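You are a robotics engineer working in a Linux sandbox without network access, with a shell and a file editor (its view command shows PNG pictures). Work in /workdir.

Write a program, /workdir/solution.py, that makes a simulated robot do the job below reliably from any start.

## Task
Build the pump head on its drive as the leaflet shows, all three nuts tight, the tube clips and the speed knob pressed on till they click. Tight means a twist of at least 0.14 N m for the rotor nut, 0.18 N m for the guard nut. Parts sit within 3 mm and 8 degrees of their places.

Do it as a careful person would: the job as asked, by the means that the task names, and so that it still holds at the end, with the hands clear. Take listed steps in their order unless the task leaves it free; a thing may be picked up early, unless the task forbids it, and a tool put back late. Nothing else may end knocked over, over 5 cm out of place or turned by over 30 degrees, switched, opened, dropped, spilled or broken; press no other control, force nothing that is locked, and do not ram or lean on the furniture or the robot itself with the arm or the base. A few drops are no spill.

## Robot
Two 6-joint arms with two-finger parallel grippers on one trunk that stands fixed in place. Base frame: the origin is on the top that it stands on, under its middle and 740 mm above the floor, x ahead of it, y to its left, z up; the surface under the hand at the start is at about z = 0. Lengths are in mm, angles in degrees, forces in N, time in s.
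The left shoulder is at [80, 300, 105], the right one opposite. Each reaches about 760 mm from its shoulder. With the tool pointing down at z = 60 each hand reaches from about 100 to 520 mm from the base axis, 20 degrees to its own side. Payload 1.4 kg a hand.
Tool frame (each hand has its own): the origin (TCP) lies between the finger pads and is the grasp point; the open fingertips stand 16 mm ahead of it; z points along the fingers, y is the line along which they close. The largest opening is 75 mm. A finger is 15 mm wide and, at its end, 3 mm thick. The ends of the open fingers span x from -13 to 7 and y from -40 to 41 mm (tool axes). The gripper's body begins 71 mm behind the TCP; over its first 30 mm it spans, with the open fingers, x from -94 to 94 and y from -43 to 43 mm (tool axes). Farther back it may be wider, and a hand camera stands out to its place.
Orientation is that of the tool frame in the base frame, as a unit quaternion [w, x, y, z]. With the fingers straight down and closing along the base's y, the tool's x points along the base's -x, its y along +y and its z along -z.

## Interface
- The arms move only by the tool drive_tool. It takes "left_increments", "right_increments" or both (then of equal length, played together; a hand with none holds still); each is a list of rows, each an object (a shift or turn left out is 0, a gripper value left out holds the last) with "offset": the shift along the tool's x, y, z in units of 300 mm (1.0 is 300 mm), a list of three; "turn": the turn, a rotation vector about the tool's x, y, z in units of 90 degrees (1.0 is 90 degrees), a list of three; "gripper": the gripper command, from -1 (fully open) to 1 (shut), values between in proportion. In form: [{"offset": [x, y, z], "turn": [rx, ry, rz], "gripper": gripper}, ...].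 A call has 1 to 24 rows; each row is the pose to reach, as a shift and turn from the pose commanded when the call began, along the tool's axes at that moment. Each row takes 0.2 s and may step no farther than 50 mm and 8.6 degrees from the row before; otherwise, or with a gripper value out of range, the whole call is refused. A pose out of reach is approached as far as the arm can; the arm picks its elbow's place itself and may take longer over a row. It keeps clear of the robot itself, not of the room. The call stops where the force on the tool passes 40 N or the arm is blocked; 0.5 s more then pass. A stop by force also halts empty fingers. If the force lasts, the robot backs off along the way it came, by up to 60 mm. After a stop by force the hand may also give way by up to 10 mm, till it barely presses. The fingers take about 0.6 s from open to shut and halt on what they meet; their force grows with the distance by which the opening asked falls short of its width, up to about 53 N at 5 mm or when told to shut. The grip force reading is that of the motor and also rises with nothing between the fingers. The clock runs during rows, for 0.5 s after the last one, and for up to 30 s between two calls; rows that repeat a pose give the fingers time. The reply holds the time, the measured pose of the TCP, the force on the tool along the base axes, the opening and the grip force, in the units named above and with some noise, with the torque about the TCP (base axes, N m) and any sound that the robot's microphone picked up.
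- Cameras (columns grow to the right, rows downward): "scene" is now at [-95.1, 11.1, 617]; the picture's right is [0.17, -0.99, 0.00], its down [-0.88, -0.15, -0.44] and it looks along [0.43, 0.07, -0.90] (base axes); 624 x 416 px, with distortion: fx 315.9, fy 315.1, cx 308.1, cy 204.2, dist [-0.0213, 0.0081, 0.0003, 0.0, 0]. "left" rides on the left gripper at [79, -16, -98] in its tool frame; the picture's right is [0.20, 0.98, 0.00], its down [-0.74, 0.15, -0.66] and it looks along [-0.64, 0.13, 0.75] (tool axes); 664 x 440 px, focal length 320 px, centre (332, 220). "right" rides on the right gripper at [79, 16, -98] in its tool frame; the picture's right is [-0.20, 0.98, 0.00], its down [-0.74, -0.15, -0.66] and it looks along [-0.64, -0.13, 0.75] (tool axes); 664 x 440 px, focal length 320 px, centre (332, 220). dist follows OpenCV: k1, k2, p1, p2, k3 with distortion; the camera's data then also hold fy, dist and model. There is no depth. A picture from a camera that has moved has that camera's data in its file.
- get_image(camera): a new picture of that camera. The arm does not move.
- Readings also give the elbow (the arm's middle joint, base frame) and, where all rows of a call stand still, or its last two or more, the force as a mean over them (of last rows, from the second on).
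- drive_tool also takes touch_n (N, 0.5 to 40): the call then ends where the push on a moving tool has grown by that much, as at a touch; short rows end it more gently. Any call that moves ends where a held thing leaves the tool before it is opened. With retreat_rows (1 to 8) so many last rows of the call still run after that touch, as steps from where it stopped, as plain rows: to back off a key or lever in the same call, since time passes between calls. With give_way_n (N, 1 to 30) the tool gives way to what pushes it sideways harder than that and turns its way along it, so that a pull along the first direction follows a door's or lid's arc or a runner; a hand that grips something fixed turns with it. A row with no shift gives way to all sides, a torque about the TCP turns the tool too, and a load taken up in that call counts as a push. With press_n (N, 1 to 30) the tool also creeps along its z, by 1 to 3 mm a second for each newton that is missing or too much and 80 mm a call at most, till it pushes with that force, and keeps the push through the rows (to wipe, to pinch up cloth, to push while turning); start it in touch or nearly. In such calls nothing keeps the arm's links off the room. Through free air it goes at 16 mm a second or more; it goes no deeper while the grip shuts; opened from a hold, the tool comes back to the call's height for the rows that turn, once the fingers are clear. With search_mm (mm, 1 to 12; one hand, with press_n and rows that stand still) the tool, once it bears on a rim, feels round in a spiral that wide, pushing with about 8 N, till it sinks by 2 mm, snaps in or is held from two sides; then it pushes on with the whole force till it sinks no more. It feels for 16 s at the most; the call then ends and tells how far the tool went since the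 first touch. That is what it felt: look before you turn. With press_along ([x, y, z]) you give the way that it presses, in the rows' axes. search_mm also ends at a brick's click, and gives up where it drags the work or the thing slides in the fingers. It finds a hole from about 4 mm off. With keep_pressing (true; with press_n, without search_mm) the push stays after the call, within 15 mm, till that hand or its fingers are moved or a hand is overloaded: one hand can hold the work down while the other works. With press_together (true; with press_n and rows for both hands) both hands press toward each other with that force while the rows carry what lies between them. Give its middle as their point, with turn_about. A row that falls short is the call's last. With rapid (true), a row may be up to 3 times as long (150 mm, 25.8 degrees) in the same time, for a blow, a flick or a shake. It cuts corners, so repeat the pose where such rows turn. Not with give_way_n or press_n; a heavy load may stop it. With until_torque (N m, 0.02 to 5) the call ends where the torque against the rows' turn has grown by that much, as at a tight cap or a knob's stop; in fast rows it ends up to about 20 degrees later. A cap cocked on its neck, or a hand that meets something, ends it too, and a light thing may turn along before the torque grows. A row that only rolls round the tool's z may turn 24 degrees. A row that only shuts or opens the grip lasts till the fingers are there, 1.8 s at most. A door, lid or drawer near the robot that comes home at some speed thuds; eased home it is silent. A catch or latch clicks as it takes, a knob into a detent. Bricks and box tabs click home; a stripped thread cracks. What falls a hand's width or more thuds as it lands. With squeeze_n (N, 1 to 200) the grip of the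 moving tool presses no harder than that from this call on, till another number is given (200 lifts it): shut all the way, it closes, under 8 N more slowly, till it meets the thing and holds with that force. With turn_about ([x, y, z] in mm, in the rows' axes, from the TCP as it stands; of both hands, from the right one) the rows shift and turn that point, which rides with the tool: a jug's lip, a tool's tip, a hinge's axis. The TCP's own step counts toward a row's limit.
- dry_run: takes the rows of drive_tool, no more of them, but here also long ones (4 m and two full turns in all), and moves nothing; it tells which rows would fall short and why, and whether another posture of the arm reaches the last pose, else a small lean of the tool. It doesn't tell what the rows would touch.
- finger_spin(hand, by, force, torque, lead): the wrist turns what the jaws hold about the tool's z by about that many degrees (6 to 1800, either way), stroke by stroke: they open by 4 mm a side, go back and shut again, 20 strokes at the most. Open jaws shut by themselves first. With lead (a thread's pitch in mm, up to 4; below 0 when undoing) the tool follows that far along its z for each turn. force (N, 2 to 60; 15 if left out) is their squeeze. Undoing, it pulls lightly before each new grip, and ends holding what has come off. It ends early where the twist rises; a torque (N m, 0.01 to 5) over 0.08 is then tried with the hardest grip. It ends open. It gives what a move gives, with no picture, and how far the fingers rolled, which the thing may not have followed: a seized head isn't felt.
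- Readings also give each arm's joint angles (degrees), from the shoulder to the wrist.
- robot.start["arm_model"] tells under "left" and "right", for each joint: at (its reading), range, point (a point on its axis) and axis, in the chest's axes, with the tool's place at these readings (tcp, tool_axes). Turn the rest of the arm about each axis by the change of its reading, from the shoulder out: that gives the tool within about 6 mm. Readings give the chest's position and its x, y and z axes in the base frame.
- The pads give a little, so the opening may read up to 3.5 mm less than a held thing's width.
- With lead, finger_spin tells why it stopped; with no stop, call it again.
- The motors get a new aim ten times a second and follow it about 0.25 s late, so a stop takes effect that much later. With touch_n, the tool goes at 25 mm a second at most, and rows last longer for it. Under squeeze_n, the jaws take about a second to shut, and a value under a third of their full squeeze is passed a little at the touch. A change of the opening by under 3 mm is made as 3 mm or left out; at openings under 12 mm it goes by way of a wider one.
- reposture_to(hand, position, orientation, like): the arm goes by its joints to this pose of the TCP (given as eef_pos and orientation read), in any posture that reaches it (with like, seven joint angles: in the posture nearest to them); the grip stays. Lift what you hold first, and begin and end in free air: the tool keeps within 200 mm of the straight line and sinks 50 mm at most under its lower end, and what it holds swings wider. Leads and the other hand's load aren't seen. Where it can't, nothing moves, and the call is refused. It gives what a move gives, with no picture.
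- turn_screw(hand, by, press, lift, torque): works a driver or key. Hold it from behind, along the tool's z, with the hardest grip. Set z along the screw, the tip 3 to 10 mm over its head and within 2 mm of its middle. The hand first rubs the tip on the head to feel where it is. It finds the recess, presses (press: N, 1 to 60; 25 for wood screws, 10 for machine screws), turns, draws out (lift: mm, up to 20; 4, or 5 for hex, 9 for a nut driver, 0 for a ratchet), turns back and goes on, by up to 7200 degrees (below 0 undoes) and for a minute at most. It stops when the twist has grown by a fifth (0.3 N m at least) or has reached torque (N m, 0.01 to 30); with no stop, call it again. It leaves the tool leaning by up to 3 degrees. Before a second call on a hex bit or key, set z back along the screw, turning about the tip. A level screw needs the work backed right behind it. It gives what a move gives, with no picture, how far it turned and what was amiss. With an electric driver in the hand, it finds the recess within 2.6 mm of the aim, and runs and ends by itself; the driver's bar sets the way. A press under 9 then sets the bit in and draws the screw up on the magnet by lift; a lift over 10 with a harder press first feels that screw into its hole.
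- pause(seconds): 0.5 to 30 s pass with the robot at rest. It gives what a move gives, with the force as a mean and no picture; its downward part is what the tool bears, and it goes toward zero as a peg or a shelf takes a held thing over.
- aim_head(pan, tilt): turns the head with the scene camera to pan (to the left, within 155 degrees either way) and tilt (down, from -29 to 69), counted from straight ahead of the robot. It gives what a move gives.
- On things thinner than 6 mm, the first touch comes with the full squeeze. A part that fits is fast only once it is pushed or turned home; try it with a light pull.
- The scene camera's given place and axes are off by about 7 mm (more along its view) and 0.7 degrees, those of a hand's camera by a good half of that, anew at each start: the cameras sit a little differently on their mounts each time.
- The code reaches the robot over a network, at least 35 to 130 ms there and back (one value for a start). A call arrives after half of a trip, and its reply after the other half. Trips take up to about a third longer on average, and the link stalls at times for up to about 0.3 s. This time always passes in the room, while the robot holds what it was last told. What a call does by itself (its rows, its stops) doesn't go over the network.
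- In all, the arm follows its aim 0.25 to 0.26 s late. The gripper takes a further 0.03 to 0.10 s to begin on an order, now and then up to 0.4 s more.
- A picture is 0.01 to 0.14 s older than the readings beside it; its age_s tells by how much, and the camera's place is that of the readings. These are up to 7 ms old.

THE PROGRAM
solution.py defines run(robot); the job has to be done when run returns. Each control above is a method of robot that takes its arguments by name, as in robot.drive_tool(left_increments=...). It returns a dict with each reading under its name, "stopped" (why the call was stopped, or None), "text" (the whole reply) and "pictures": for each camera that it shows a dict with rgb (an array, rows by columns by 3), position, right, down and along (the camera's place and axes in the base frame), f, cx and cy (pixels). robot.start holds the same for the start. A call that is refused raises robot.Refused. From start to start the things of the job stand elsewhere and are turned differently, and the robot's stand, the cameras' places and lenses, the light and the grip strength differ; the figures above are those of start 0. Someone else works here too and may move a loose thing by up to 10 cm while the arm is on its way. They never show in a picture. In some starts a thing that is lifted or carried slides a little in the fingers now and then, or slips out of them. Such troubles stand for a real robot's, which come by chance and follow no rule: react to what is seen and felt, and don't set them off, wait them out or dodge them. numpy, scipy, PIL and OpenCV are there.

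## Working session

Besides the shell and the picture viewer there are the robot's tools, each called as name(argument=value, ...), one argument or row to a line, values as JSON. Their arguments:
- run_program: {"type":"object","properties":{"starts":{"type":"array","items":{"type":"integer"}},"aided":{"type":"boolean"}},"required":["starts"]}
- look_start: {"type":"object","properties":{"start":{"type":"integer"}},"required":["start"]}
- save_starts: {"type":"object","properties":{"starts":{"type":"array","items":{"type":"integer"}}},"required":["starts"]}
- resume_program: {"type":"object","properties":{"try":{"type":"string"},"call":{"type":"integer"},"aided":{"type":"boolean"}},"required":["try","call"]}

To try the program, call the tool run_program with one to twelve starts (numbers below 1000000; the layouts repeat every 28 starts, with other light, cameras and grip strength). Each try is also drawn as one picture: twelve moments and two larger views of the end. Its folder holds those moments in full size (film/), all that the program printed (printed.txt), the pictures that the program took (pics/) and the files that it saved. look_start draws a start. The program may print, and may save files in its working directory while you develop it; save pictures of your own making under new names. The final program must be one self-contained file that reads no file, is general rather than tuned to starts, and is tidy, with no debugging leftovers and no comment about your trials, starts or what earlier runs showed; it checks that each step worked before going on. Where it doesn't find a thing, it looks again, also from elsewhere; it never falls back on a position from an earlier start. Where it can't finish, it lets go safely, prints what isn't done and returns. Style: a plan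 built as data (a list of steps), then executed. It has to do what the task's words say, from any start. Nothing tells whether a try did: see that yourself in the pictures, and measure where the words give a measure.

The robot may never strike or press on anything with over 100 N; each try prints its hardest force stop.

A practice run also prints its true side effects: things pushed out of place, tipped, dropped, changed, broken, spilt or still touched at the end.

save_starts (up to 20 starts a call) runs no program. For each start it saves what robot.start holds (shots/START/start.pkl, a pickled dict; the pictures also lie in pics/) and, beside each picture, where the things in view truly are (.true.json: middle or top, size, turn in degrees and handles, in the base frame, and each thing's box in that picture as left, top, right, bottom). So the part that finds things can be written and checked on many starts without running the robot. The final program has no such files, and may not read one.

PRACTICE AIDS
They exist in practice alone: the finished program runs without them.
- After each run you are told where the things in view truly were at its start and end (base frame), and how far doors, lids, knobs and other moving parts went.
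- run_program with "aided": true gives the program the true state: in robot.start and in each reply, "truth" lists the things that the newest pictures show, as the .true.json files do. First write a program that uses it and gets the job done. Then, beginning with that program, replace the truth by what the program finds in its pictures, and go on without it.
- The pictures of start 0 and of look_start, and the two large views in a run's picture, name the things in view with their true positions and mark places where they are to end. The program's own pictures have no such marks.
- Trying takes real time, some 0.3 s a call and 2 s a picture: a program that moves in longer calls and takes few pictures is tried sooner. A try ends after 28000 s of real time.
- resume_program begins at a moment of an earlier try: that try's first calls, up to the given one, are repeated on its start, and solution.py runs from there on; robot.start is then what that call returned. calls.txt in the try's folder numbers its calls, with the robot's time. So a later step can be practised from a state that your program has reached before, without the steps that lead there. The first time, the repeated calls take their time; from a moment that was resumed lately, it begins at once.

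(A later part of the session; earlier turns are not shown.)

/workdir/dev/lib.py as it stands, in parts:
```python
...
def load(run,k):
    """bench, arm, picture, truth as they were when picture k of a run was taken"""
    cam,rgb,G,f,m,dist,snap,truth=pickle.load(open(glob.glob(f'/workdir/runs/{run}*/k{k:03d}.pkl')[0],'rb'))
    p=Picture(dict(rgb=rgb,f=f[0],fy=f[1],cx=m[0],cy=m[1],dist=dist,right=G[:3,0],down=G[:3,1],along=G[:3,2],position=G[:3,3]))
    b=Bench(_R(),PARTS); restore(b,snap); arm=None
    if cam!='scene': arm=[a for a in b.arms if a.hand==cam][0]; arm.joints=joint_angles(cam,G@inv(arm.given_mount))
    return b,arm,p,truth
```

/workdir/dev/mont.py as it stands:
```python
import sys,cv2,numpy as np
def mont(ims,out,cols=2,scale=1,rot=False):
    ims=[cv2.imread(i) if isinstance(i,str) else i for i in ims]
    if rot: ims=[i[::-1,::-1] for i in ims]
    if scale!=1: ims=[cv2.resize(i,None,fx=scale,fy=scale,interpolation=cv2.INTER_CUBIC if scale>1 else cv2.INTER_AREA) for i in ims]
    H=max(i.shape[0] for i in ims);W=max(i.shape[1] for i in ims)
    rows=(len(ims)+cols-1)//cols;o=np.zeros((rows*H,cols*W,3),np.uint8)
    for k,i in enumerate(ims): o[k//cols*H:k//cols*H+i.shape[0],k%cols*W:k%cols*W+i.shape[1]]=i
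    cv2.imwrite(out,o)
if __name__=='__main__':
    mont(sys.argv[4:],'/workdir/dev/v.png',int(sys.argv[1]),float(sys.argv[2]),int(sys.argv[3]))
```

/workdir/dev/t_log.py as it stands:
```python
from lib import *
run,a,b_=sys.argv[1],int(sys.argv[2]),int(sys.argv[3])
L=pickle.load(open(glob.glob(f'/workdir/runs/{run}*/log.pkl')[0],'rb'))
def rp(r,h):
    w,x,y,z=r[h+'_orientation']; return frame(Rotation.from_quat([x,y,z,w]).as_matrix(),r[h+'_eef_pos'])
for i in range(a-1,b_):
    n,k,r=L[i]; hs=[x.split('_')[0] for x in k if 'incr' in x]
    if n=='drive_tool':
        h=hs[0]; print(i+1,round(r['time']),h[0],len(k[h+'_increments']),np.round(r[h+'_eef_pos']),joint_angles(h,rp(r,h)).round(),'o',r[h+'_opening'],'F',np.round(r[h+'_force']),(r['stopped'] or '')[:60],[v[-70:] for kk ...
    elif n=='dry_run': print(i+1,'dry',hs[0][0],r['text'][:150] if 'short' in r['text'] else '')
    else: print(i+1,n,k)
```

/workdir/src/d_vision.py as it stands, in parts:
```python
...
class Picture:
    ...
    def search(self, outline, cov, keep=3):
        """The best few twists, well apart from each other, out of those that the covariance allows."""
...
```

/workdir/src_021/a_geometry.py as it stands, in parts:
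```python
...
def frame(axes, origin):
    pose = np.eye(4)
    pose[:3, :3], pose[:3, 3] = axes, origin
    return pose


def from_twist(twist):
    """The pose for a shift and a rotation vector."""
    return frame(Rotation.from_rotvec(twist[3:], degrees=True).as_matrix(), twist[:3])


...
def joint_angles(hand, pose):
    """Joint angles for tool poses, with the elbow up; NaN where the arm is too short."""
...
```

```bash
cd /workdir; grep -n -B22 -m1 "SETBACK" runs/023_start385/notes.txt | cut -c1-170; grep -n -B14 -m1 "SETBACK" runs/023_start371/notes.txt | cut -c1-170; cat dev/synth.txt | cut -c1-250
```

```text
249-[313 t480 p67]    see r rotor True 0.65 0.74 [-0.1  0.5 -0.1  0.1  0.  -0.1]
250-[313 t480 p67] miss [ 3.24  0.17 -1.81 -0.41  1.07  0.08]
251-[314 t482 p67] down 0 [ 0.47 -1.25  0.33 -0.71 -0.73 -0.2 ] [0.3, 0.5, 1.5]
252-[315 t484 p67] down 2 [ 0.38 -1.56  0.21 -0.67 -1.04 -0.19] [-0.9, -0.1, 2.2]
253-[316 t488 p67] down 4 [-0.35 -1.85  0.09 -0.75 -1.01 -0.4 ] [-1.0, 0.3, 0.2]
254-[322 t496 p68]    see r roller 2 True 0.55 0.67 [ 1.4 -0.1 -0.1 -0.1 -0.   0. ]
255-[322 t496 p68]    see r drive True 0.67 0.56 [-0.4 -0.1 -0.6  0.   0.  -0. ]
256-[322 t496 p68]    see r rotor True 0.62 0.73 [-0.1  0.5 -0.3  0.  -0.  -0.1]
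257-[322 t496 p68] miss [ 0.81  0.43  0.6  -0.29  0.18  0.19]
258-[327 t504 p69]    see r roller 2 True 0.59 0.68 [ 1.2 -0.1 -0.1  0.  -0.   0. ]
259-[327 t504 p69]    see r drive True 0.64 0.56 [ 0.4  1.3  0.1 -0.  -0.   0.1]
260-[327 t504 p69]    see r rotor True 0.61 0.73 [-0.3  0.6 -0.3  0.  -0.1 -0.1]
261-[327 t504 p69] miss [ 0.47  0.58 -1.19 -0.18  0.51 -0.31]
262-[332 t511 p70]    see r roller 2 True 0.56 0.69 [ 0.7 -0.1 -0.1  0.  -0.1  0. ]
263-[332 t511 p70]    see r drive True 0.67 0.56 [-0.2  0.1  0.5 -0.1 -0.  -0. ]
264-[332 t511 p70]    see r rotor True 0.61 0.73 [-0.2  0.6 -0.2  0.  -0.1 -0.1]
265-[332 t511 p70] miss [ 1.5   1.12  0.6  -0.13  0.21  0.13]
266-[336 t517 p71]    see r roller 2 True 0.58 0.68 [ 0.5  0.  -0.1  0.  -0.1  0. ]
267-[336 t517 p71]    see r drive True 0.66 0.56 [-0.3 -0.6 -0.5 -0.   0.  -0.1]
268-[336 t517 p71]    see r rotor True 0.61 0.73 [-0.1  0.4 -0.2  0.  -0.  -0.1]
269-[336 t517 p71] miss [ 1.1   1.44 -0.18  0.08  0.13  0.21]
270-[337 t518 p71] down 0 [ 3.06 -0.54 -5.97 -0.11 -0.3   0.06] [1.7, 2.0, 1.4]
271:[337 t518 p71] SETBACK no free way was found for the arm 
728-[1034 t1536 p210]    see l drive True 0.75 0.3 [-1.1  0.4  0.5  0.   0.2 -0. ]
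729-[1039 t1544 p211]    see l knob True 0.64 0.75 [-1.3 -0.1 -0.  -0.3  0.1  0. ]
730-[1039 t1544 p211]    see l drive True 0.65 0.35 [-0.3 -1.2 -1.2 -0.1  0.2 -0.2]
731-[1039 t1544 p211] miss [ 0.27  1.95  0.05 -0.16 -0.08  0.15]
732-[1041 t1546 p212]    see l knob True 0.66 0.75 [-1.1 -0.1 -0.  -0.2  0.1  0. ]
733-[1041 t1546 p212]    see l drive True 0.69 0.32 [-0.3 -0.   0.1  0.   0.  -0. ]
734-[1041 t1546 p212] miss [-0.53  0.71  0.29 -0.07  0.24 -0.03]
735-[1043 t1548 p213]    see l knob True 0.66 0.75 [-1.1 -0.1 -0.  -0.2  0.   0. ]
736-[1043 t1548 p213]    see l drive True 0.69 0.33 [ 0.  -0.2 -0.3  0.   0.  -0. ]
737-[1043 t1548 p213] miss [-0.73  0.53  0.78 -0.24  0.03  0.08]
738-[1046 t1552 p214]    see l knob True 0.64 0.76 [-1.  -0.1 -0.  -0.2  0.1  0. ]
739-[1046 t1552 p214]    see l drive True 0.7 0.33 [-0.1 -0.3 -0.2 -0.   0.1 -0. ]
740-[1046 t1552 p214] miss [-0.36  0.37 -0.43  0.1  -0.06  0.02]
741-[1047 t1554 p214] down 0 [ 0.54  0.53 -6.51  0.28 -0.55 -0.02] [1.0, 1.0, -0.2]
742:[1047 t1554 p214] SETBACK no free way was found for the arm 
2 lay 23 drive [373.0, -127.0] -108
3 lay 22 drive [361.0, 80.0] 103
4 lay 20 drive [365.0, -21.0] -86
5 lay 19 drive [357.0, 69.0] 93 GUARD NUT 1 nograsp leg0 at [508.0, -452.0, 8.0] tilt0
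6 lay 13 drive [366.0, -88.0] 92
7 lay 26 drive [359.0, -36.0] -90
8 lay 20 drive [358.0, -66.0] -92
9 lay 12 drive [364.0, 7.0] -81
10 lay 21 drive [380.0, 128.0] 76 KNOB nograsp leg0 at [346.0, -428.0, 10.0] tilt0
11 lay 3 drive [368.0, 128.0] 88
12 lay 17 drive [402.0, 121.0] -76
13 lay 25 drive [347.0, -13.0] 90
14 lay 4 drive [373.0, 52.0] -105
15 lay 26 drive [362.0, -53.0] -91
16 lay 15 drive [377.0, 97.0] -95
17 lay 21 drive [386.0, 132.0] 66 ROLLER 2 nograsp leg0 at [314.0, -414.0, 9.0] tilt0
18 lay 25 drive [358.0, -17.0] -97
19 lay 16 drive [371.0, -21.0] -94
20 lay 25 drive [372.0, -6.0] -88
21 lay 9 drive [374.0, 46.0] -80
22 lay 21 drive [377.0, 120.0] 70
23 lay 0 drive [371.0, 54.0] 78 (roller 3 tight 44/10)
24 lay 11 drive [410.0, 57.0] -87 ROLLER 2 nograsp leg0 at [221.0, -421.0, 9.0] tilt0
25 lay 14 drive [365.0, -35.0] 76
26 lay 24 drive [347.0, 90.0] -81
27 lay 0 drive [375.0, 69.0] 86 GUARD NUT 2 nograsp leg0 at [341.0, -414.0, 13.0] tilt90
28 lay 18 drive [347.0, 18.0] 87
29 lay 26 drive [357.0, -34.0] 94
30 lay 2 drive [351.0, 35.0] -91 GUARD NUT 1 nograsp leg0 at [442.0, -478.0, 8.0] tilt0
31 lay 15 drive [375.0, 90.0] -107
32 lay 24 drive [370.0, 73.0] -86
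33 lay 24 drive [362.0, 82.0] -90 ROLLER 1 nograsp leg0 at [452.0, -443.0, 9.0] tilt0
34 lay 1 drive [397.0, 106.0] -87 KNOB nograsp leg0 at [472.0, -460.0, 10.0] tilt0
35 lay 2 drive [352.0, 67.0] 94
36 lay 11 drive [406.0, 70.0] -87
37 lay 4 drive [376.0, 56.0] -83
38 lay 6 drive [366.0, 77.0] -85
39 lay 27 drive [367.0, 76.0] -95
40 lay 16 drive [359.0, -38.0] -85
41 lay 18 drive [348.0, 21.0] -87
42 lay 2 drive [341.0, 61.0] 96
43 lay 14 drive [369.0, -36.0] -95
44 lay 19 drive [366.0, 78.0] -83
45 lay 25 drive [361.0, -25.0] -85
46 lay 14 drive [372.0, -31.0] -86
47 lay 2 drive [348.0, 22.0] -102
48 lay 3 drive [368.0, 113.0] -81
49 lay 1 drive [413.0, 71.0] -99
50 lay 22 drive [373.0, 84.0] -82
51 lay 11 drive [404.0, 75.0] -78
52 lay 27 drive [366.0, 72.0] -91 GUARD NUT 1 nograsp leg0 at [368.0, -437.0, 8.0] tilt0
53 lay 21 drive [379.0, 153.0] -112
54 lay 9 drive [364.0, 92.0] 100 (blue clip tight 45/2) KNOB nograsp leg0 at [349.0, -423.0, 10.0] tilt0
55 lay 27 drive [347.0, 68.0] -81 ROLLER 4 nograsp leg0 at [274.0, -421.0, 9.0] tilt0
56 lay 10 drive [385.0, 78.0] -85
57 lay 1 drive [408.0, 90.0] -82
58 lay 14 drive [366.0, -59.0] -98
59 lay 22 drive [386.0, 103.0] -74
60 lay 4 drive [377.0, 88.0] -95
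61 lay 12 drive [365.0, 23.0] -91
62 lay 13 drive [346.0, -57.0] 90
63 lay 13 drive [369.0, -75.0] 92
64 lay 14 drive [364.0, -49.0] -86
65 lay 4 drive [380.0, 95.0] -96
66 lay 26 drive [354.0, -39.0] -91
67 lay 22 drive [376.0, 72.0] -76 (red clip tight 44/4)
68 lay 14 drive [370.0, -16.0] -90
69 lay 1 drive [407.0, 107.0] -96 ROTOR NUT nograsp leg0 at [474.0, -452.0, 13.0] tilt90
70 lay 18 drive [340.0, 35.0] -93
71 lay 26 drive [360.0, -34.0] -86
72 lay 26 drive [357.0, -23.0] -95
73 lay 23 drive [381.0, -127.0] 89
74 lay 5 drive [366.0, -16.0] -91
75 lay 18 drive [348.0, 27.0] -87
76 lay 16 drive [376.0, -12.0] 93
77 lay 1 drive [402.0, 107.0] -100 KNOB nograsp leg0 at [441.0, -446.0, 10.0] tilt180
78 lay 20 drive [368.0, -52.0] -97
79 lay 2 drive [343.0, 56.0] 87 ROLLER 1 nograsp leg0 at [337.0, -437.0, 9.0] tilt0
80 lay 25 drive [363.0, -36.0] -97
81 lay 1 drive [410.0, 56.0] -87
82 lay 20 drive [372.0, -29.0] -96
83 lay 21 drive [381.0, 139.0] 76
84 lay 18 drive [344.0, -15.0] -84
85 lay 20 drive [359.0, -60.0] -96
86 lay 26 drive [355.0, -22.0] -81
87 lay 17 drive [395.0, 117.0] -71
88 lay 14 drive [362.0, -43.0] -87
89 lay 24 drive [363.0, 89.0] -88 RED CLIP nograsp leg0 at [358.0, -450.0, 8.0] tilt90
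90 lay 18 drive [343.0, 19.0] -87
91 lay 20 drive [370.0, -66.0] -93
92 lay 13 drive [349.0, -70.0] -95
```

```bash
cd /workdir/dev && pkill -f t_synth; grep -n -v "see " ../runs/023_start385/notes.txt | sed -n 1,200p | cut -c1-150 | awk 'NR>=22 && NR<=75'; python t_log.py 023_start385 205 240 | cut -c1-160;  python t_log.py 023_start385 336 353 | cut -c1-160
```

```text
60:[95 t141 p22]    identify roller 3 None [('roller 3', 0.76, 0.48, 0.75, 0)] True [ 367.3 -183.8   22.5] tilt 0.0
61:[95 t141 p22]    identify rotor nut None [None] None [249.4 -31.7   8.6] tilt 0.0
62:[95 t141 p22] cost 33.0
63:[95 t141 p22] leg right (22, (0, 0, 10), 20, 1.5) 0 7 0 [350.52  95.06  63.  ]
65:[106 t160 p23] closed in [-0.24  0.57  1.06 -0.07  0.29  0.12] [2.2, 0.2, -0.3]
71:[117 t174 p26]    twice roller 1 [0.5  0.45 0.55 0.46 0.55]
72:[117 t174 p26]    moved [ 0.2  0.1 -0.2 -1.1  2.1 -0. ]
77:[123 t182 p28]    twice roller 1 [0.61 0.58 0.58 0.58 0.58]
78:[123 t182 p28]    moved [ 0.1 -0.   0.  -0.1 -0.1 -0. ]
79:[123 t182 p28] miss [ 1.02  0.17  2.24 -0.12 -0.23 -0.05]
84:[129 t190 p30]    twice roller 1 [0.6  0.57 0.57 0.57 0.57]
85:[129 t190 p30]    moved [-0.   0.   0.  -0.1 -0.  -0. ]
86:[129 t190 p30] miss [ 1.5   0.84  3.13 -0.11 -0.27  0.19]
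91:[132 t193 p32]    twice roller 1 [0.59 0.56 0.57 0.55 0.56]
92:[132 t193 p32]    moved [-0. -0.  0. -0.  0. -0.]
93:[132 t193 p32] miss [ 0.41  0.79 -0.06 -0.05  0.3   0.06]
98:[138 t200 p34]    twice roller 1 [0.59 0.54 0.56 0.54 0.56]
99:[138 t200 p34]    moved [-0.  0.  0. -0.  0. -0.]
100:[138 t200 p34] miss [-0.79 -0.47 -0.38 -0.18  0.15  0.08]
101:[139 t203 p34] down 0 [-0.18 -0.42 -7.02 -0.14 -0.1  -0.11] [-0.2, -0.4, -0.4]
102:[142 t208 p34] sink 4.0 [ 0.37 -0.29  5.2  -0.04 -0.15 -0.13] [1.8, 1.5, 0.9]
103:[143 t209 p34] sink -3 [ 0.25 -0.3   0.08 -0.08 -0.26 -0.26] [1.2, 1.3, 2.9]
107:[146 t211 p35] misfit roller 1 [0.07 0.44 0.13]
108:[146 t211 p35] CHECKPOINT 12 146 cpu 32
111:[149 t216 p36]    identify roller 2 True [('roller 2', 0.75, 0.64, 1.0, 0)] True [ 290.6 -316.     8.6] tilt 1.0
112:[149 t216 p36]    identify red clip None [None] None [ 249.5 -216.8    8.5] tilt 0.0
113:[149 t216 p36]    identify guard nut 2 True [('guard nut 2', 0.76, 0.7, 0.63, 1), ('knob', 0.58, 0.51, 0.65, 1)] True [ 414.8 -287.     8. ] tilt 
114:[149 t216 p36] cost 35.0
115:[149 t216 p36] leg right (22, (0, 0, 10), 35, 1.5) 0 7 0 [360.86 129.44  63.12]
117:[158 t228 p37] closed in [-0.79  0.65  0.81 -0.15 -0.05 -0.09] [-0.1, -0.7, 0.2]
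119:[165 t240 p38] REPLY drive_tool {'left hand out of reach, approached as far as the arm can': "row 12 (row 12: the arm can't take that pose from th
126:[173 t253 p40] miss [-2.06  1.06 -3.57  0.67 -2.46  0.24]
130:[178 t260 p41] miss [-1.15  1.01  1.05 -0.2   0.54  0.04]
134:[183 t268 p42] miss [ 0.07  1.4  -1.01  0.22  0.42  0.13]
138:[187 t274 p43] miss [ 0.11  0.83  0.65  0.06  0.1  -0.19]
139:[188 t275 p43] down 0 [ 1.59 -0.67  1.15 -0.7  -0.8  -0.14] [2.0, 1.7, 3.3]
140:[189 t278 p43] down 2 [ 1.92 -1.31  0.83 -0.79 -0.98  0.08] [0.3, 0.5, 1.2]
141:[190 t281 p43] down 4 [ 1.92 -3.36  0.82 -1.09 -1.26 -0.25] [-1.5, -0.4, 0.8]
145:[196 t290 p44] miss [-0.87 -0.1   2.47  0.27  5.2   0.25]
149:[201 t297 p45] miss [-0.19 -0.21 -0.97 -0.28  0.72 -0.36]
150:[202 t299 p45] down 0 [-0.59 -2.04  0.53 -0.93 -0.71 -0.35] [0.1, 0.9, 3.0]
151:[203 t302 p45] down 2 [-0.41 -2.26  0.3  -0.98 -1.07 -0.36] [0.2, 0.2, 0.5]
152:[204 t305 p45] down 4 [ 0.48 -3.92  0.24 -1.14 -1.46 -0.33] [-0.9, -0.1, -0.4]
156:[210 t313 p46] miss [ 0.85 -0.22  1.81 -0.08  9.38 -0.04]
160:[215 t321 p47] miss [-0.01  0.29 -2.46 -0.91 -7.7  -0.16]
164:[220 t328 p48] miss [ 0.83  0.53  2.2  -0.27  0.01  0.04]
168:[225 t336 p49] miss [ 0.79  1.59 -0.88 -0.32 -0.17 -0.01]
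169:[226 t338 p49] down 0 [ 1.33 -0.98  1.03 -0.42 -0.84 -0.19] [0.8, 0.3, 3.9]
170:[227 t341 p49] down 2 [ 1.14 -1.33  0.87 -0.66 -0.86 -0.27] [-0.8, -1.9, -0.1]
171:[228 t344 p49] down 4 [ 1.14 -2.87  0.9  -1.01 -0.99 -0.31] [-0.5, -0.7, 1.1]
178:[236 t358 p51] miss [ 0.75  1.36 -0.78 -0.17  0.27  0.19]
182:[241 t365 p52] miss [-0.18  0.81  1.03  0.19 -3.   -0.05]
186:[246 t373 p53] miss [-0.68 -0.62  0.78 -0.16  3.1   0.06]
190:[251 t380 p54] miss [-1.19  0.98  1.71  0.27 -2.97  0.07]
205 306 r 3 [348. 143. 134.] [ 51.  38. -33. -36.  29.  39.] o 20.6 F [-1. -2. -1.]  
206 308 r 6 [347. 144. 125.] [ 51.  39. -32. -37.  29.  39.] o 20.6 F [-0.  0. -0.]  
207 310 r 6 [347. 144. 121.] [ 51.  39. -32. -37.  29.  39.] o 20.6 F [-0.  0. -1.]  
208 311 r 6 [344. 144. 123.] [ 51.  38. -31. -38.  29.  39.] o 20.6 F [1. 2. 1.]  
209 313 r 6 [348. 144. 124.] [ 51.  39. -32. -37.  29.  39.] o 20.6 F [ 1.  1. -0.]  
210 get_image {'camera': 'right'}
211 316 r 8 [346. 141. 121.] [ 48.  33. -17. -52.  37.  37.] o 20.6 F [-1.  0. -0.]  
212 317 r 6 [348. 142. 124.] [ 48.  32. -17. -53.  37.  37.] o 20.6 F [ 2.  1. -0.]  
213 319 r 6 [347. 140. 124.] [ 48.  32. -17. -52.  37.  38.] o 20.6 F [-0.  1.  0.]  
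214 321 r 6 [348. 141. 121.] [ 48.  32. -17. -53.  37.  37.] o 20.6 F [2. 0. 1.]  
215 get_image {'camera': 'right'}
216 323 r 8 [346. 143. 124.] [ 51.  38. -31. -39.  30.  39.] o 20.6 F [1. 1. 0.]  
217 325 r 6 [347. 144. 124.] [ 50.  39. -31. -38.  31.  39.] o 20.6 F [0. 0. 0.]  
218 327 r 6 [347. 142. 122.] [ 50.  38. -30. -39.  31.  39.] o 20.6 F [1. 1. 1.]  
219 328 r 6 [347. 143. 125.] [ 50.  38. -31. -39.  31.  39.] o 20.6 F [ 0.  0. -0.]  
220 get_image {'camera': 'right'}
221 331 r 6 [348. 144. 122.] [ 50.  39. -31. -39.  31.  39.] o 20.6 F [-0. -1.  0.]  
222 332 r 6 [348. 143. 120.] [ 50.  39. -31. -38.  31.  39.] o 20.6 F [-2. -1. -0.]  
223 334 r 6 [347. 143. 124.] [ 51.  39. -32. -38.  30.  39.] o 20.6 F [-1. -1.  0.]  
224 336 r 6 [346. 144. 122.] [ 51.  38. -30. -40.  31.  39.] o 20.6 F [ 2.  0. -0.]  
225 get_image {'camera': 'right'}
226 338 r 4 [348. 145. 120.] [ 50.  38. -29. -41.  31.  39.] o 20.6 F [1. 0. 4.]  
227 341 r 12 [348. 144. 120.] [ 50.  38. -28. -41.  31.  39.] o 20.6 F [-1. -2. -0.]  
228 344 r 12 [349. 145. 120.] [ 50.  38. -28. -42.  31.  39.] o 20.6 F [-0. -1.  1.]  
229 345 r 3 [348. 142. 133.] [ 50.  39. -33. -36.  31.  39.] o 20.6 F [-2. -1. -1.]  
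230 350 r 6 [348. 142. 128.] [ 50.  39. -34. -36.  30.  39.] o 20.6 F [ 1. -0.  0.]  
231 get_image {'camera': 'right'}
232 352 r 7 [345. 144. 125.] [ 50.  36. -26. -43.  33.  38.] o 20.6 F [-0.  0.  0.]  
233 354 r 6 [348. 143. 124.] [ 50.  37. -27. -43.  33.  38.] o 20.6 F [ 1.  0. -0.]  
234 356 r 6 [347. 143. 125.] [ 50.  37. -28. -42.  33.  39.] o 20.6 F [-0. -1. -0.]  
235 358 r 6 [346. 143. 124.] [ 50.  36. -26. -43.  33.  38.] o 20.6 F [2. 3. 1.]  
236 get_image {'camera': 'right'}
237 360 r 6 [346. 143. 123.] [ 50.  36. -26. -43.  33.  38.] o 20.6 F [-0. -1. -0.]  
238 362 r 6 [348. 143. 122.] [ 50.  37. -27. -43.  33.  38.] o 20.6 F [2. 2. 0.]  
239 363 r 6 [345. 144. 125.] [ 50.  36. -26. -43.  33.  38.] o 20.6 F [2. 3. 1.]  
240 365 r 6 [348. 143. 124.] [ 50.  36. -26. -43.  33.  38.] o 20.6 F [-1. -1. -1.]  
336 get_image {'camera': 'right'}
337 518 r 4 [346. 147. 115.] [ 49.  33. -16. -55.  38.  36.] o 20.2 F [2. 2. 1.]  
338 520 r 1 [346. 147. 114.] [ 48.  33. -16. -56.  38.  36.] o 20.2 F [1. 1. 1.]  
339 522 r 6 [346. 144. 187.] [ 48.  34. -33. -39.  38.  36.] o 20.2 F [ 1. -0.  1.]  
340 524 r 1 [347. 144. 187.] [ 48.  34. -33. -39.  38.  36.] o 20.2 F [-2. -0. -1.]  
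341 526 r 5 [347. 143. 236.] [ 48.  41. -57. -23.  38.  36.] o 20.2 F [-3. -2. -2.]  
342 528 r 1 [347. 143. 237.] [ 48.  41. -57. -22.  38.  36.] o 20.2 F [-1. -1. -1.]  
343 530 r 1 [347. 143. 237.] [ 48.  41. -57. -23.  38.  36.] o 20.2 F [-1. -1. -1.]  
344 533 r 1 [347. 143. 237.] [ 48.  41. -57. -23.  38.  36.] o 20.2 F [-2. -1. -1.]  
345 536 r 1 [347. 143. 237.] [ 48.  41. -57. -23.  38.  36.] o 20.2 F [-1. -0. -0.]  
346 538 r 1 [348. 143. 237.] [ 48.  40. -56. -23.  38.  36.] o 20.2 F [-1. -1. -2.]  
347 541 r 1 [348. 143. 237.] [ 48.  40. -56. -23.  38.  36.] o 20.2 F [-2. -1. -0.]  
348 544 r 1 [348. 143. 237.] [ 48.  41. -57. -23.  38.  36.] o 20.2 F [-1. -1. -1.]  
349 546 r 1 [348. 143. 238.] [ 48.  41. -57. -22.  38.  36.] o 20.2 F [-1. -2. -1.]  
350 549 r 1 [348. 143. 238.] [ 48.  41. -57. -23.  38.  36.] o 20.2 F [-0. -1. -0.]  
351 551 r 1 [348. 143. 238.] [ 48.  41. -57. -23.  38.  36.] o 20.2 F [-1. -1. -2.]  
352 554 r 1 [348. 143. 238.] [ 48.  41. -57. -23.  38.  36.] o 20.2 F [-1. -1. -1.]  
353 556 r 1 [348. 143. 238.] [ 48.  41. -57. -23.  38.  36.] o 20.2 F [-1. -2. -0.]  
```

```bash
cd /workdir/dev && python t_log.py 023_start371 1018 1063 | cut -c1-160; sed -n 712,728p ../runs/023_start371/notes.txt | cut -c1-170
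```

```text
1018 1512 l 20 [192. 110.  62.] [-24.  -9.  48. -37. -30.  86.] o 39.6 F [-0.  0. -0.]  
1019 dry l 
1020 1514 l 6 [195. 110.  42.] [-23.  -6.  51. -43. -30.  87.] o 39.6 F [1. 0. 1.]  
1021 1516 l 6 [192. 110.  39.] [-24.  -5.  51. -43. -30.  85.] o 39.6 F [ 0. -0. -0.]  
1022 get_image {'camera': 'left'}
1023 1517 l 4 [191. 110.  19.] [-24.  -3.  54. -49. -30.  85.] o 39.6 F [ 0. -0. -0.]  
1024 1518 l 1 [191. 110.  17.] [-24.  -3.  54. -50. -30.  85.] o 39.6 F [0. 0. 1.]  
1025 1520 l 1 [190. 110.  17.] [-24.  -3.  54. -50. -30.  85.] o 24.5 F [-0. -0.  0.]  
1026 1521 l 4 [191. 110.  59.] [-24.  -8.  48. -38. -30.  85.] o 24.5 F [ 0.  0. -0.]  
1027 get_image {'camera': 'left'}
1028 dry l 
1029 1528 l 22 [ 367. -122.  117.] [-66.  37. -21. -44.  52.  62.] o 24.5 F [-0.  3. -0.]  
1030 dry r right hand would fall short: row 14, 15, 16 (row 14: joint 4 at its end (1 is at the shoulder); short by 26.0 mm and 8.0 degrees; another posture of 
1031 1532 r 22 [ 198. -346.  320.] [-175.  -40.   25.   87.   24.  164.] o 74.9 F [-0. -0. -1.]  ['4 at its end (1 is at the shoulder); short by 26.0 mm and 8.0
1032 1534 l 6 [ 369. -119.  106.] [-66.  38. -21. -44.  52.  62.] o 24.5 F [ 1. -3.  0.]  
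1033 1536 l 6 [ 361. -124.  107.] [-67.  37. -20. -45.  52.  63.] o 24.5 F [ 1. -3. -0.]  
1034 get_image {'camera': 'left'}
1035 1538 l 6 [ 361. -125.  110.] [-67.  36. -19. -46.  52.  62.] o 24.5 F [1. 0. 1.]  
1036 1540 l 6 [ 360. -124.  101.] [-67.  37. -18. -47.  52.  62.] o 24.5 F [ 1. -2.  0.]  
1037 1542 l 6 [ 363. -125.  106.] [-66.  37. -20. -46.  52.  63.] o 24.5 F [-0. -0. -1.]  
1038 1544 l 6 [ 361. -123.  102.] [-67.  37. -18. -47.  52.  62.] o 24.5 F [ 1. -0. -0.]  
1039 get_image {'camera': 'left'}
1040 1546 l 6 [ 360. -125.  102.] [-67.  37. -19. -46.  52.  62.] o 24.5 F [ 1.  0. -0.]  
1041 get_image {'camera': 'left'}
1042 1548 l 6 [ 360. -125.  103.] [-67.  37. -19. -46.  52.  62.] o 24.5 F [-0.  1. -0.]  
1043 get_image {'camera': 'left'}
1044 1550 l 6 [ 360. -125.  103.] [-67.  37. -19. -46.  52.  63.] o 24.5 F [-1. -0.  0.]  
1045 1552 l 6 [ 360. -125.  102.] [-67.  37. -19. -46.  52.  62.] o 24.5 F [ 0.  0. -0.]  
1046 get_image {'camera': 'left'}
1047 1554 l 4 [ 361. -125.   92.] [-67.  38. -17. -49.  53.  62.] o 24.5 F [ 1.  1. -0.]  
1048 1556 l 1 [ 360. -125.   92.] [-67.  37. -17. -49.  53.  62.] o 24.5 F [ 0. -0.  1.]  
1049 1559 l 6 [ 361. -125.  151.] [-67.  38. -31. -35.  52.  61.] o 24.5 F [-0.  3. -2.]  
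1050 1560 l 1 [ 361. -125.  153.] [-67.  38. -31. -35.  53.  61.] o 24.5 F [ 0.  2. -0.]  
1051 1563 l 5 [ 363. -127.  211.] [-67.  46. -59. -15.  52.  61.] o 24.5 F [ 0.  2. -1.]  
1052 1565 l 1 [ 363. -127.  212.] [-67.  45. -58. -15.  52.  61.] o 24.5 F [-0.  1. -1.]  
1053 1568 l 1 [ 363. -127.  212.] [-67.  45. -58. -15.  52.  61.] o 24.5 F [ 0.  0. -0.]  
1054 1571 l 1 [ 363. -128.  212.] [-67.  46. -59. -15.  52.  61.] o 24.5 F [-0.  1. -1.]  
1055 1573 l 1 [ 363. -128.  212.] [-67.  46. -59. -15.  52.  61.] o 24.5 F [-0.  0. -1.]  
1056 1576 l 1 [ 363. -128.  212.] [-67.  46. -59. -15.  52.  61.] o 24.5 F [ 0. -0. -1.]  
1057 1580 l 1 [ 363. -128.  212.] [-67.  46. -59. -15.  52.  61.] o 24.5 F [0. 2. 0.]  
1058 1582 l 1 [ 362. -128.  212.] [-67.  46. -59. -15.  52.  61.] o 24.5 F [-1.  1. -1.]  
1059 1586 l 1 [ 362. -128.  212.] [-67.  46. -59. -15.  52.  61.] o 24.5 F [1. 2. 0.]  
1060 1588 l 1 [ 362. -128.  212.] [-67.  46. -59. -15.  52.  61.] o 24.5 F [-0.  1.  0.]  
1061 1591 l 1 [ 362. -128.  212.] [-67.  46. -59. -15.  52.  61.] o 24.5 F [-0.  1. -0.]  
1062 1594 l 1 [ 362. -128.  212.] [-67.  46. -59. -15.  52.  61.] o 24.5 F [-0.  0.  0.]  
1063 1598 l 1 [ 362. -128.  212.] [-67.  46. -59. -15.  52.  61.] o 24.5 F [-0.  0. -1.]  
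[987 t1456 p203] cost 91.0
[987 t1456 p203] leg right (26, (0, 0, 11), 155, 4) 0 7 -20 [187.18 108.64  12.65]
[994 t1471 p204]    see r knob True 0.63 1.0 [-0.2  1.7 -2.1 -0.   0.   0.1]
[996 t1474 p204] closed in [-0.42  1.45  0.15 -0.09 -0.32  0.12] [0.8, 0.4, 0.6]
[999 t1477 p205]    see r knob True 0.64 0.93 [ 1.   0.4 -0.8  0.5 -0.4  0. ]
[1005 t1490 p205] set down [-0.34  0.2   0.38  0.09 -0.14 -0.02] [-0.3, 0.3, 1.4]
[1010 t1494 p206]    identify knob None [('knob', 0.67, 0.58, 1.0, 1)] True [192.1 117.6  14.6] tilt 110.0
[1015 t1505 p207]    see l leaflet True 0.87 0.27 [-4.2 -0.6 -1.2  0.1  0.1 -0.4]
[1015 t1505 p207]    identify knob True [('knob', 0.7, 0.63, 1.0, 1)] True [185.  112.5  12.7] tilt 87.0
[1015 t1505 p207] cost 42.0
[1015 t1505 p207] leg left (26, (0, 0, 11), 55, 1.5) 0 7 0 [ 368.2  -109.97   55.01]
[1022 t1516 p208]    see l knob True 0.63 1.0 [-3.   0.7 -0.7 -0.1  0.2  0.1]
[1024 t1518 p208] closed in [-0.03  0.28  0.53  0.31 -0.19  0.13] [0.3, 0.1, 0.8]
[1027 t1521 p209]    see l knob True 0.71 0.75 [-2.3 -0.3  0.2 -1.1 -0.6  0. ]
[1031 t1532 p209] REPLY drive_tool {'right hand out of reach, approached as far as the arm can': 'row 14 (row 14: joint 4 at its end (1 is at the shoulder); short by 26.0
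[1034 t1536 p210]    see l knob True 0.64 0.75 [-1.4 -0.1  0.  -0.4 -0.1  0. ]
[1034 t1536 p210]    see l drive True 0.75 0.3 [-1.1  0.4  0.5  0.   0.2 -0. ]
```

```bash
cd /workdir/dev && sed -n 95,190p ../src/a_geometry.py; cat > t_rows.py <<'E'
from lib import *
run,c=sys.argv[1],int(sys.argv[2])
L=pickle.load(open(glob.glob(f'/workdir/runs/{run}*/log.pkl')[0],'rb'))
def rp(r,h):
    w,x,y,z=r[h+'_orientation']; return frame(Rotation.from_quat([x,y,z,w]).as_matrix(),r[h+'_eef_pos'])
n,k,r=L[c-1]; h=[x.split('_')[0] for x in k if 'incr' in x][0]
prev=[x[2] for x in L[:c-1] if h+'_eef_pos' in x[2]][-1]; P=rp(prev,h)
print(L[c-2][2]['text'][:600]); print([v for kk,v in r.items() if 'out of reach' in kk]); print('real before',prev[h+'_joint angles'],'after',r[h+'_joint angles'],'mine',joint_angles(h,rp(r,h)).round())
for i,row in enumerate(k[h+'_increments']):
    Q=P@from_twist(np.r_[np.array(row['offset'])*300,np.array(row['turn'])*90]); print(i+1,Q[:3,3].round(),joint_angles(h,Q).round())
E
python t_rows.py 023_start371 1031; python t_rows.py 023_start385 165
```

```text
def gap(a, b):
    """Distance and angle between two poses."""
    twist = to_twist(inv(a) @ b)
    return norm(twist[..., :3], axis=-1), norm(twist[..., 3:], axis=-1)


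def angle_between(a, b):
    return np.degrees(np.arccos(np.clip(np.sum(unit(a) * unit(b), axis=-1), -1, 1)))


def beside_ray(point, eye, through):
    """How far a point lies from the line of sight through another."""
    return norm(np.cross(point - eye, unit(through - eye)))


def heading(v):
    return np.degrees(np.arctan2(v[..., 1], v[..., 0]))


def wrap(angle, period=360):
    return (angle + period / 2) % period - period / 2


# ---------------------------------------------------------------- arm kinematics

SIDE = {"left": 1, "right": -1}
DOWN = rot_y(180)
UPPER_ARM, FOREARM, WRIST_DROP, TOOL_OFFSET = 264.0, (245.0, 60.0), 74.0, (44.0, 0.0, 166.3)
JOINT_AXES = (2, 1, 1, 1, 0, 2)
JOINT_LOW = np.array([-148.0, -88.0, -59.0, -178.0, -88.0, -115.0])
JOINT_HIGH = np.array([148.0, 118.0, 85.0, -2.0, 88.0, 115.0])
LINK_MASSES = ((1, (0, 0, 130), 1.0), (2, (130, 0, 40), 1.0), (3, (20, 0, -40), 0.45), (4, (0, 0, -30), 0.4),
               (5, (0, 0, -80), 0.75))


def arm_base(hand):
    return np.array([60.0, 300.0 * SIDE[hand], 105.0])


def link_frames(hand, joints):
    """The frames behind the six joints and, last, the tool's."""
    links = (arm_base(hand), (20, 0, 0), (0, 0, UPPER_ARM), (FOREARM[0], 0, FOREARM[1]), (0, 0, -WRIST_DROP),
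             (0, 0, 0))
    frames, pose = [], np.eye(4)
    for i, (link, axis) in enumerate(zip(links, JOINT_AXES)):
        pose = pose @ shift(*link) @ spin(axis, joints[..., i])
        frames.append(pose)
    return frames + [pose @ DOWN @ shift(*TOOL_OFFSET)]


def tool_pose(hand, joints):
    return link_frames(hand, joints)[-1]


def joint_angles(hand, pose):
    """Joint angles for tool poses, with the elbow up; NaN where the arm is too short."""
    roll = pose @ inv(DOWN @ shift(*TOOL_OFFSET))
    wrist = roll[..., :3, 3] - arm_base(hand)
    swing = heading(wrist)
    local = rot_z(-swing) @ roll
    pitch = np.arctan2(local[..., 0, 2], local[..., 2, 2])
    lean = np.arcsin(np.clip(-local[..., 1, 2], -1, 1))
    twist = np.arctan2(local[..., 1, 0], local[..., 1, 1])
    out = np.hypot(wrist[..., 0], wrist[..., 1]) - 20 + WRIST_DROP * np.sin(pitch)
    up = wrist[..., 2] + WRIST_DROP * np.cos(pitch)
    forearm = np.hypot(*FOREARM)
    cosine = (out ** 2 + up ** 2 - UPPER_ARM ** 2 - forearm ** 2) / (2 * UPPER_ARM * forearm)
    bend = np.arccos(np.where(np.abs(cosine) < 0.998, cosine, np.nan))
    shoulder = np.arctan2(out, up) - np.arctan2(forearm * np.sin(bend), UPPER_ARM + forearm * np.cos(bend))
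    elbow = bend - np.arctan2(*FOREARM)
    angles = [np.radians(swing), shoulder, elbow, pitch - shoulder - elbow, lean, twist]
    return np.degrees(np.stack(angles, axis=-1))


def gravity_torques(joints):
    """Rough torques of the arm's own weight on its joints, in N m."""
    frames = link_frames("left", joints)
    torques = np.zeros(np.shape(joints))
    for link, centre, mass in LINK_MASSES:
        centre = frames[link][..., :3, :] @ np.r_[centre, 1]
        for i in range(1, link + 1):
            moment = np.cross(centre - frames[i][..., :3, 3], -9.81e-3 * mass * UP)
            torques[..., i] += np.sum(moment * frames[i][..., :3, JOINT_AXES[i]], axis=-1)
    return torques


def joint_room(joints):
    """Degrees left to the nearest joint limit."""
    return np.nan_to_num(np.minimum(joints - JOINT_LOW, JOINT_HIGH - joints).min(axis=-1), nan=-99.0)


def pointing(bearing, tilt):
    """The tool's orientation with its camera looking along a bearing and its fingers tilted forward from straight down."""
    return rot_z(bearing) @ rot_y(-np.asarray(tilt, float)) @ DOWN
right hand would fall short: row 14, 15, 16 (row 14: joint 4 at its end (1 is at the shoulder); short by 26.0 mm and 8.0 degrees; another posture of the arm reaches the last pose)
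['row 14 (row 14: joint 4 at its end (1 is at the shoulder); short by 26.0 mm and 8.0 degrees)']
real before [-49.5, -42.2, 0.0, 120.4, 61.1, 90.5, 0.5] after [1.4, -64.2, 0.0, 112.8, 58.1, 111.2, 15.2] mine [-175.  -40.   25.   87.   24.  164.]
1 [ 186. -449.  212.] [-50. -44.  29. -30.  -0.  -0.]
2 [ 185. -448.  240.] [-50. -48.  28. -31.   0.  -0.]
3 [ 182. -445.  268.] [-50. -52.  26. -33.   0.  -0.]
4 [ 177. -438.  297.] [-51. -55.  24. -34.   1.  -0.]
5 [ 169. -429.  325.] [-53. -59.  22. -36.   3.   0.]
6 [ 158. -416.  353.] [151. -38.  22.  95.  20. 176.]
7 [ 144. -401.  379.] [134. -33.  22.  99.   4. 179.]
8 [ 138. -394.  389.] [133. -30.  21. 100.   3. 179.]
9 [ 146. -392.  382.] [139. -31.  22.  99.   5. 178.]
10 [ 161. -387.  367.] [150. -34.  23.  96.  10. 175.]
11 [ 175. -378.  351.] [165. -36.  24.  93.  18. 171.]
12 [ 188. -366.  335.] [-171.  -38.   24.   89.   34.  164.]
13 [ 200. -350.  318.] [-112.  -43.   11.   39.   74.   88.]
14 [ 208. -332.  302.] [-45. -62.  24. -30.  30.   1.]
15 [ 213. -312.  285.] [-18. -63.  27. -31.  10.  -7.]
16 [ 213. -291.  268.] [ -1. -62.  28. -30.   1. -11.]
17 [ 210. -270.  251.] [ 13. -61.  30. -28.  -6. -15.]
18 [ 203. -250.  234.] [ 26. -61.  32. -27. -11. -18.]
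19 [ 192. -232.  218.] [ 39. -60.  34. -25. -16. -22.]
20 [ 178. -216.  202.] [ 51. -59.  36. -23. -20. -25.]
21 [ 162. -203.  188.] [ 64. -59.  38. -22. -24. -29.]
22 [ 156. -199.  182.] [ 68. -58.  38. -21. -26. -31.]
left hand would fall short: row 12, 13, 14, 15, 16, 17, 18, 19, 20, 21, 22, 23, 24 (row 12: the arm can't take that pose from this posture; short by 17.0 mm and 3.0 degrees; another posture of the arm reaches the last pose)
["row 12 (row 12: the arm can't take that pose from this posture; short by 17.0 mm and 3.0 degrees)"]
real before [-50.0, -45.3, 0.0, 121.9, 63.2, 89.4, -0.4] after [-29.8, -69.8, 0.0, 120.7, 49.3, 92.1, 14.2] mine [-158.  -42.   33.   89.   -9. -164.]
1 [176. 437. 208.] [ 50. -47.  31. -27.  -1.  -0.]
2 [176. 436. 235.] [ 50. -51.  29. -29.  -1.  -0.]
3 [174. 433. 263.] [ 50. -54.  26. -30.  -1.  -1.]
4 [168. 427. 292.] [ 51. -58.  24. -32.  -1.  -1.]
5 [161. 418. 320.] [ 53. -61.  22. -33.  -3.  -1.]
6 [150. 406. 348.] [-132.  -36.   23.   93.   -1.  180.]
7 [137. 391. 374.] [-131.  -30.   22.   96.   -0.  180.]
8 [131. 384. 384.] [-131.  -28.   21.   97.   -0.  180.]
9 [140. 386. 374.] [-136.  -30.   23.   96.   -2. -178.]
10 [161. 386. 352.] [-146.  -35.   27.   93.   -7. -172.]
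11 [184. 380. 328.] [-158.  -40.   31.   90.  -13. -166.]
12 [208. 365. 300.] [ 12. -69.  33. -41.  16.  19.]
13 [229. 342. 270.] [ -3. -69.  38. -42.  24.  27.]
14 [244. 312. 240.] [-16. -68.  44. -44.  30.  34.]
15 [250. 279. 210.] [-30. -68.  49. -45.  37.  41.]
16 [248. 245. 181.] [-44. -67.  55. -47.  43.  48.]
17 [238. 211. 152.] [-58. -67.  61. -48.  50.  55.]
18 [220. 181. 124.] [-73. -66.  67. -50.  57.  63.]
19 [210. 170. 113.] [-79. -66.  69. -51.  60.  66.]
20 [211. 167. 119.] [-79. -61.  66. -49.  59.  66.]
21 [213. 156. 129.] [-79. -51.  60. -47.  59.  66.]
22 [216. 142. 135.] [-79. -41.  53. -44.  59.  65.]
23 [220. 124. 137.] [-79. -31.  47. -42.  59.  65.]
24 [222. 117. 137.] [-79. -26.  44. -41.  59.  65.]
```

```bash
cd /workdir/dev && cat > t_dry.py <<'E'
from lib import *
import re,collections
C=collections.Counter(); rad=[]
def radial(j): 
    a=np.radians(np.cumsum(j[1:4])); return 20+264*np.sin(a[0])+245*np.cos(a[1])+60*np.sin(a[1])-74*np.sin(a[2])
for f in sorted(glob.glob('/workdir/runs/02[023]*/log.pkl')):
    L=pickle.load(open(f,'rb'))
    for i,(n,k,r) in enumerate(L):
        if n=='dry_run':
            m=re.search(r"\(row (\d+): ([^;(]*).*?short by ([\d.]+) mm and ([\d.]+)",r['text'])
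            C['dry']+=1
            if m:
                nxt=L[i+1]; ran=nxt[0]=='drive_tool'; sh=any('out of reach' in x for x in nxt[2])
                C[(m.group(2),'short' if sh else 'ran' if ran else 'no')]+=1
                if 'meet' not in m.group(2): print(f.split('/')[-2],i+1,m.groups(),'short' if sh else '')
        elif n=='drive_tool':
            h=[x.split('_')[0] for x in k if 'incr' in x][0]; w,x,y,z=r[h+'_orientation']
            j=joint_angles(h,frame(Rotation.from_quat([x,y,z,w]).as_matrix(),r[h+'_eef_pos'])); rad.append((radial(j),f.split('/')[-2],i+1,j.round()))
print(C); rad.sort(key=lambda x:x[0]); print(np.percentile([x[0] for x in rad],[0,.01,.1,.5,1,5,50])); [print(x) for x in rad[:60:4]]
E
python t_dry.py
```

```text
023_start371 250 ('5', "the arm can't take that pose from this posture", '22.0', '5.0') 
023_start371 1030 ('14', 'joint 4 at its end ', '26.0', '8.0') short
023_start385 164 ('12', "the arm can't take that pose from this posture", '17.0', '3.0') short
Counter({'dry': 5111, ("the arm would meet the robot's body", 'ran'): 6, ("the arm would meet the robot's body", 'no'): 1, ("the arm can't take that pose from this posture", 'ran'): 1, ('joint 4 at its end ', 'short'): 1, ("the arm can't take that pose from this posture", 'short'): 1})
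[  2.76  89.15  97.16  99.44 101.89 110.61 384.3 ]
(np.float64(2.755358738510793), '023_start385', 165, array([-158.,  -42.,   33.,   89.,   -9., -164.]))
(np.float64(95.08092639621528), '023_start383', 993, array([ 51., -47.,  32., -25.,   1.,   1.]))
(np.float64(95.45781638812505), '020_start308', 561, array([ 52., -47.,  31., -26.,  -1.,  -2.]))
(np.float64(96.29113398864934), '022_start363', 1060, array([ 51., -47.,  32., -25.,   0.,   0.]))
(np.float64(96.66299519817508), '020_start319', 681, array([ 49., -47.,  32., -25.,   1.,  -1.]))
(np.float64(96.8152187101908), '022_start355', 1176, array([ 50., -48.,  35., -28.,   1.,  -2.]))
(np.float64(96.96889562281558), '020_start319', 956, array([ 49., -47.,  32., -26.,   1.,   1.]))
(np.float64(97.21115427726835), '020_start315', 845, array([ 50., -47.,  33., -26.,  -0.,  -1.]))
(np.float64(97.29525063243076), '020_start319', 1505, array([ 49., -47.,  32., -26.,   1.,   1.]))
(np.float64(97.32262841440291), '020_start319', 830, array([ 49., -47.,  32., -25.,   1.,   1.]))
(np.float64(97.42222054652703), '020_start319', 1237, array([ 49., -47.,  32., -26.,   1.,   1.]))
(np.float64(97.57449459600599), '022_start350', 667, array([ 50., -47.,  32., -27.,  -0.,  -1.]))
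(np.float64(97.78696141414964), '020_start319', 1002, array([ 49., -47.,  32., -25.,   1.,   1.]))
(np.float64(97.83961612190356), '022_start358', 1008, array([ 51., -47.,  33., -26.,  -1.,  -2.]))
(np.float64(97.86705909426547), '020_start313', 693, array([ 51., -47.,  33., -26.,  -1.,  -1.]))
```

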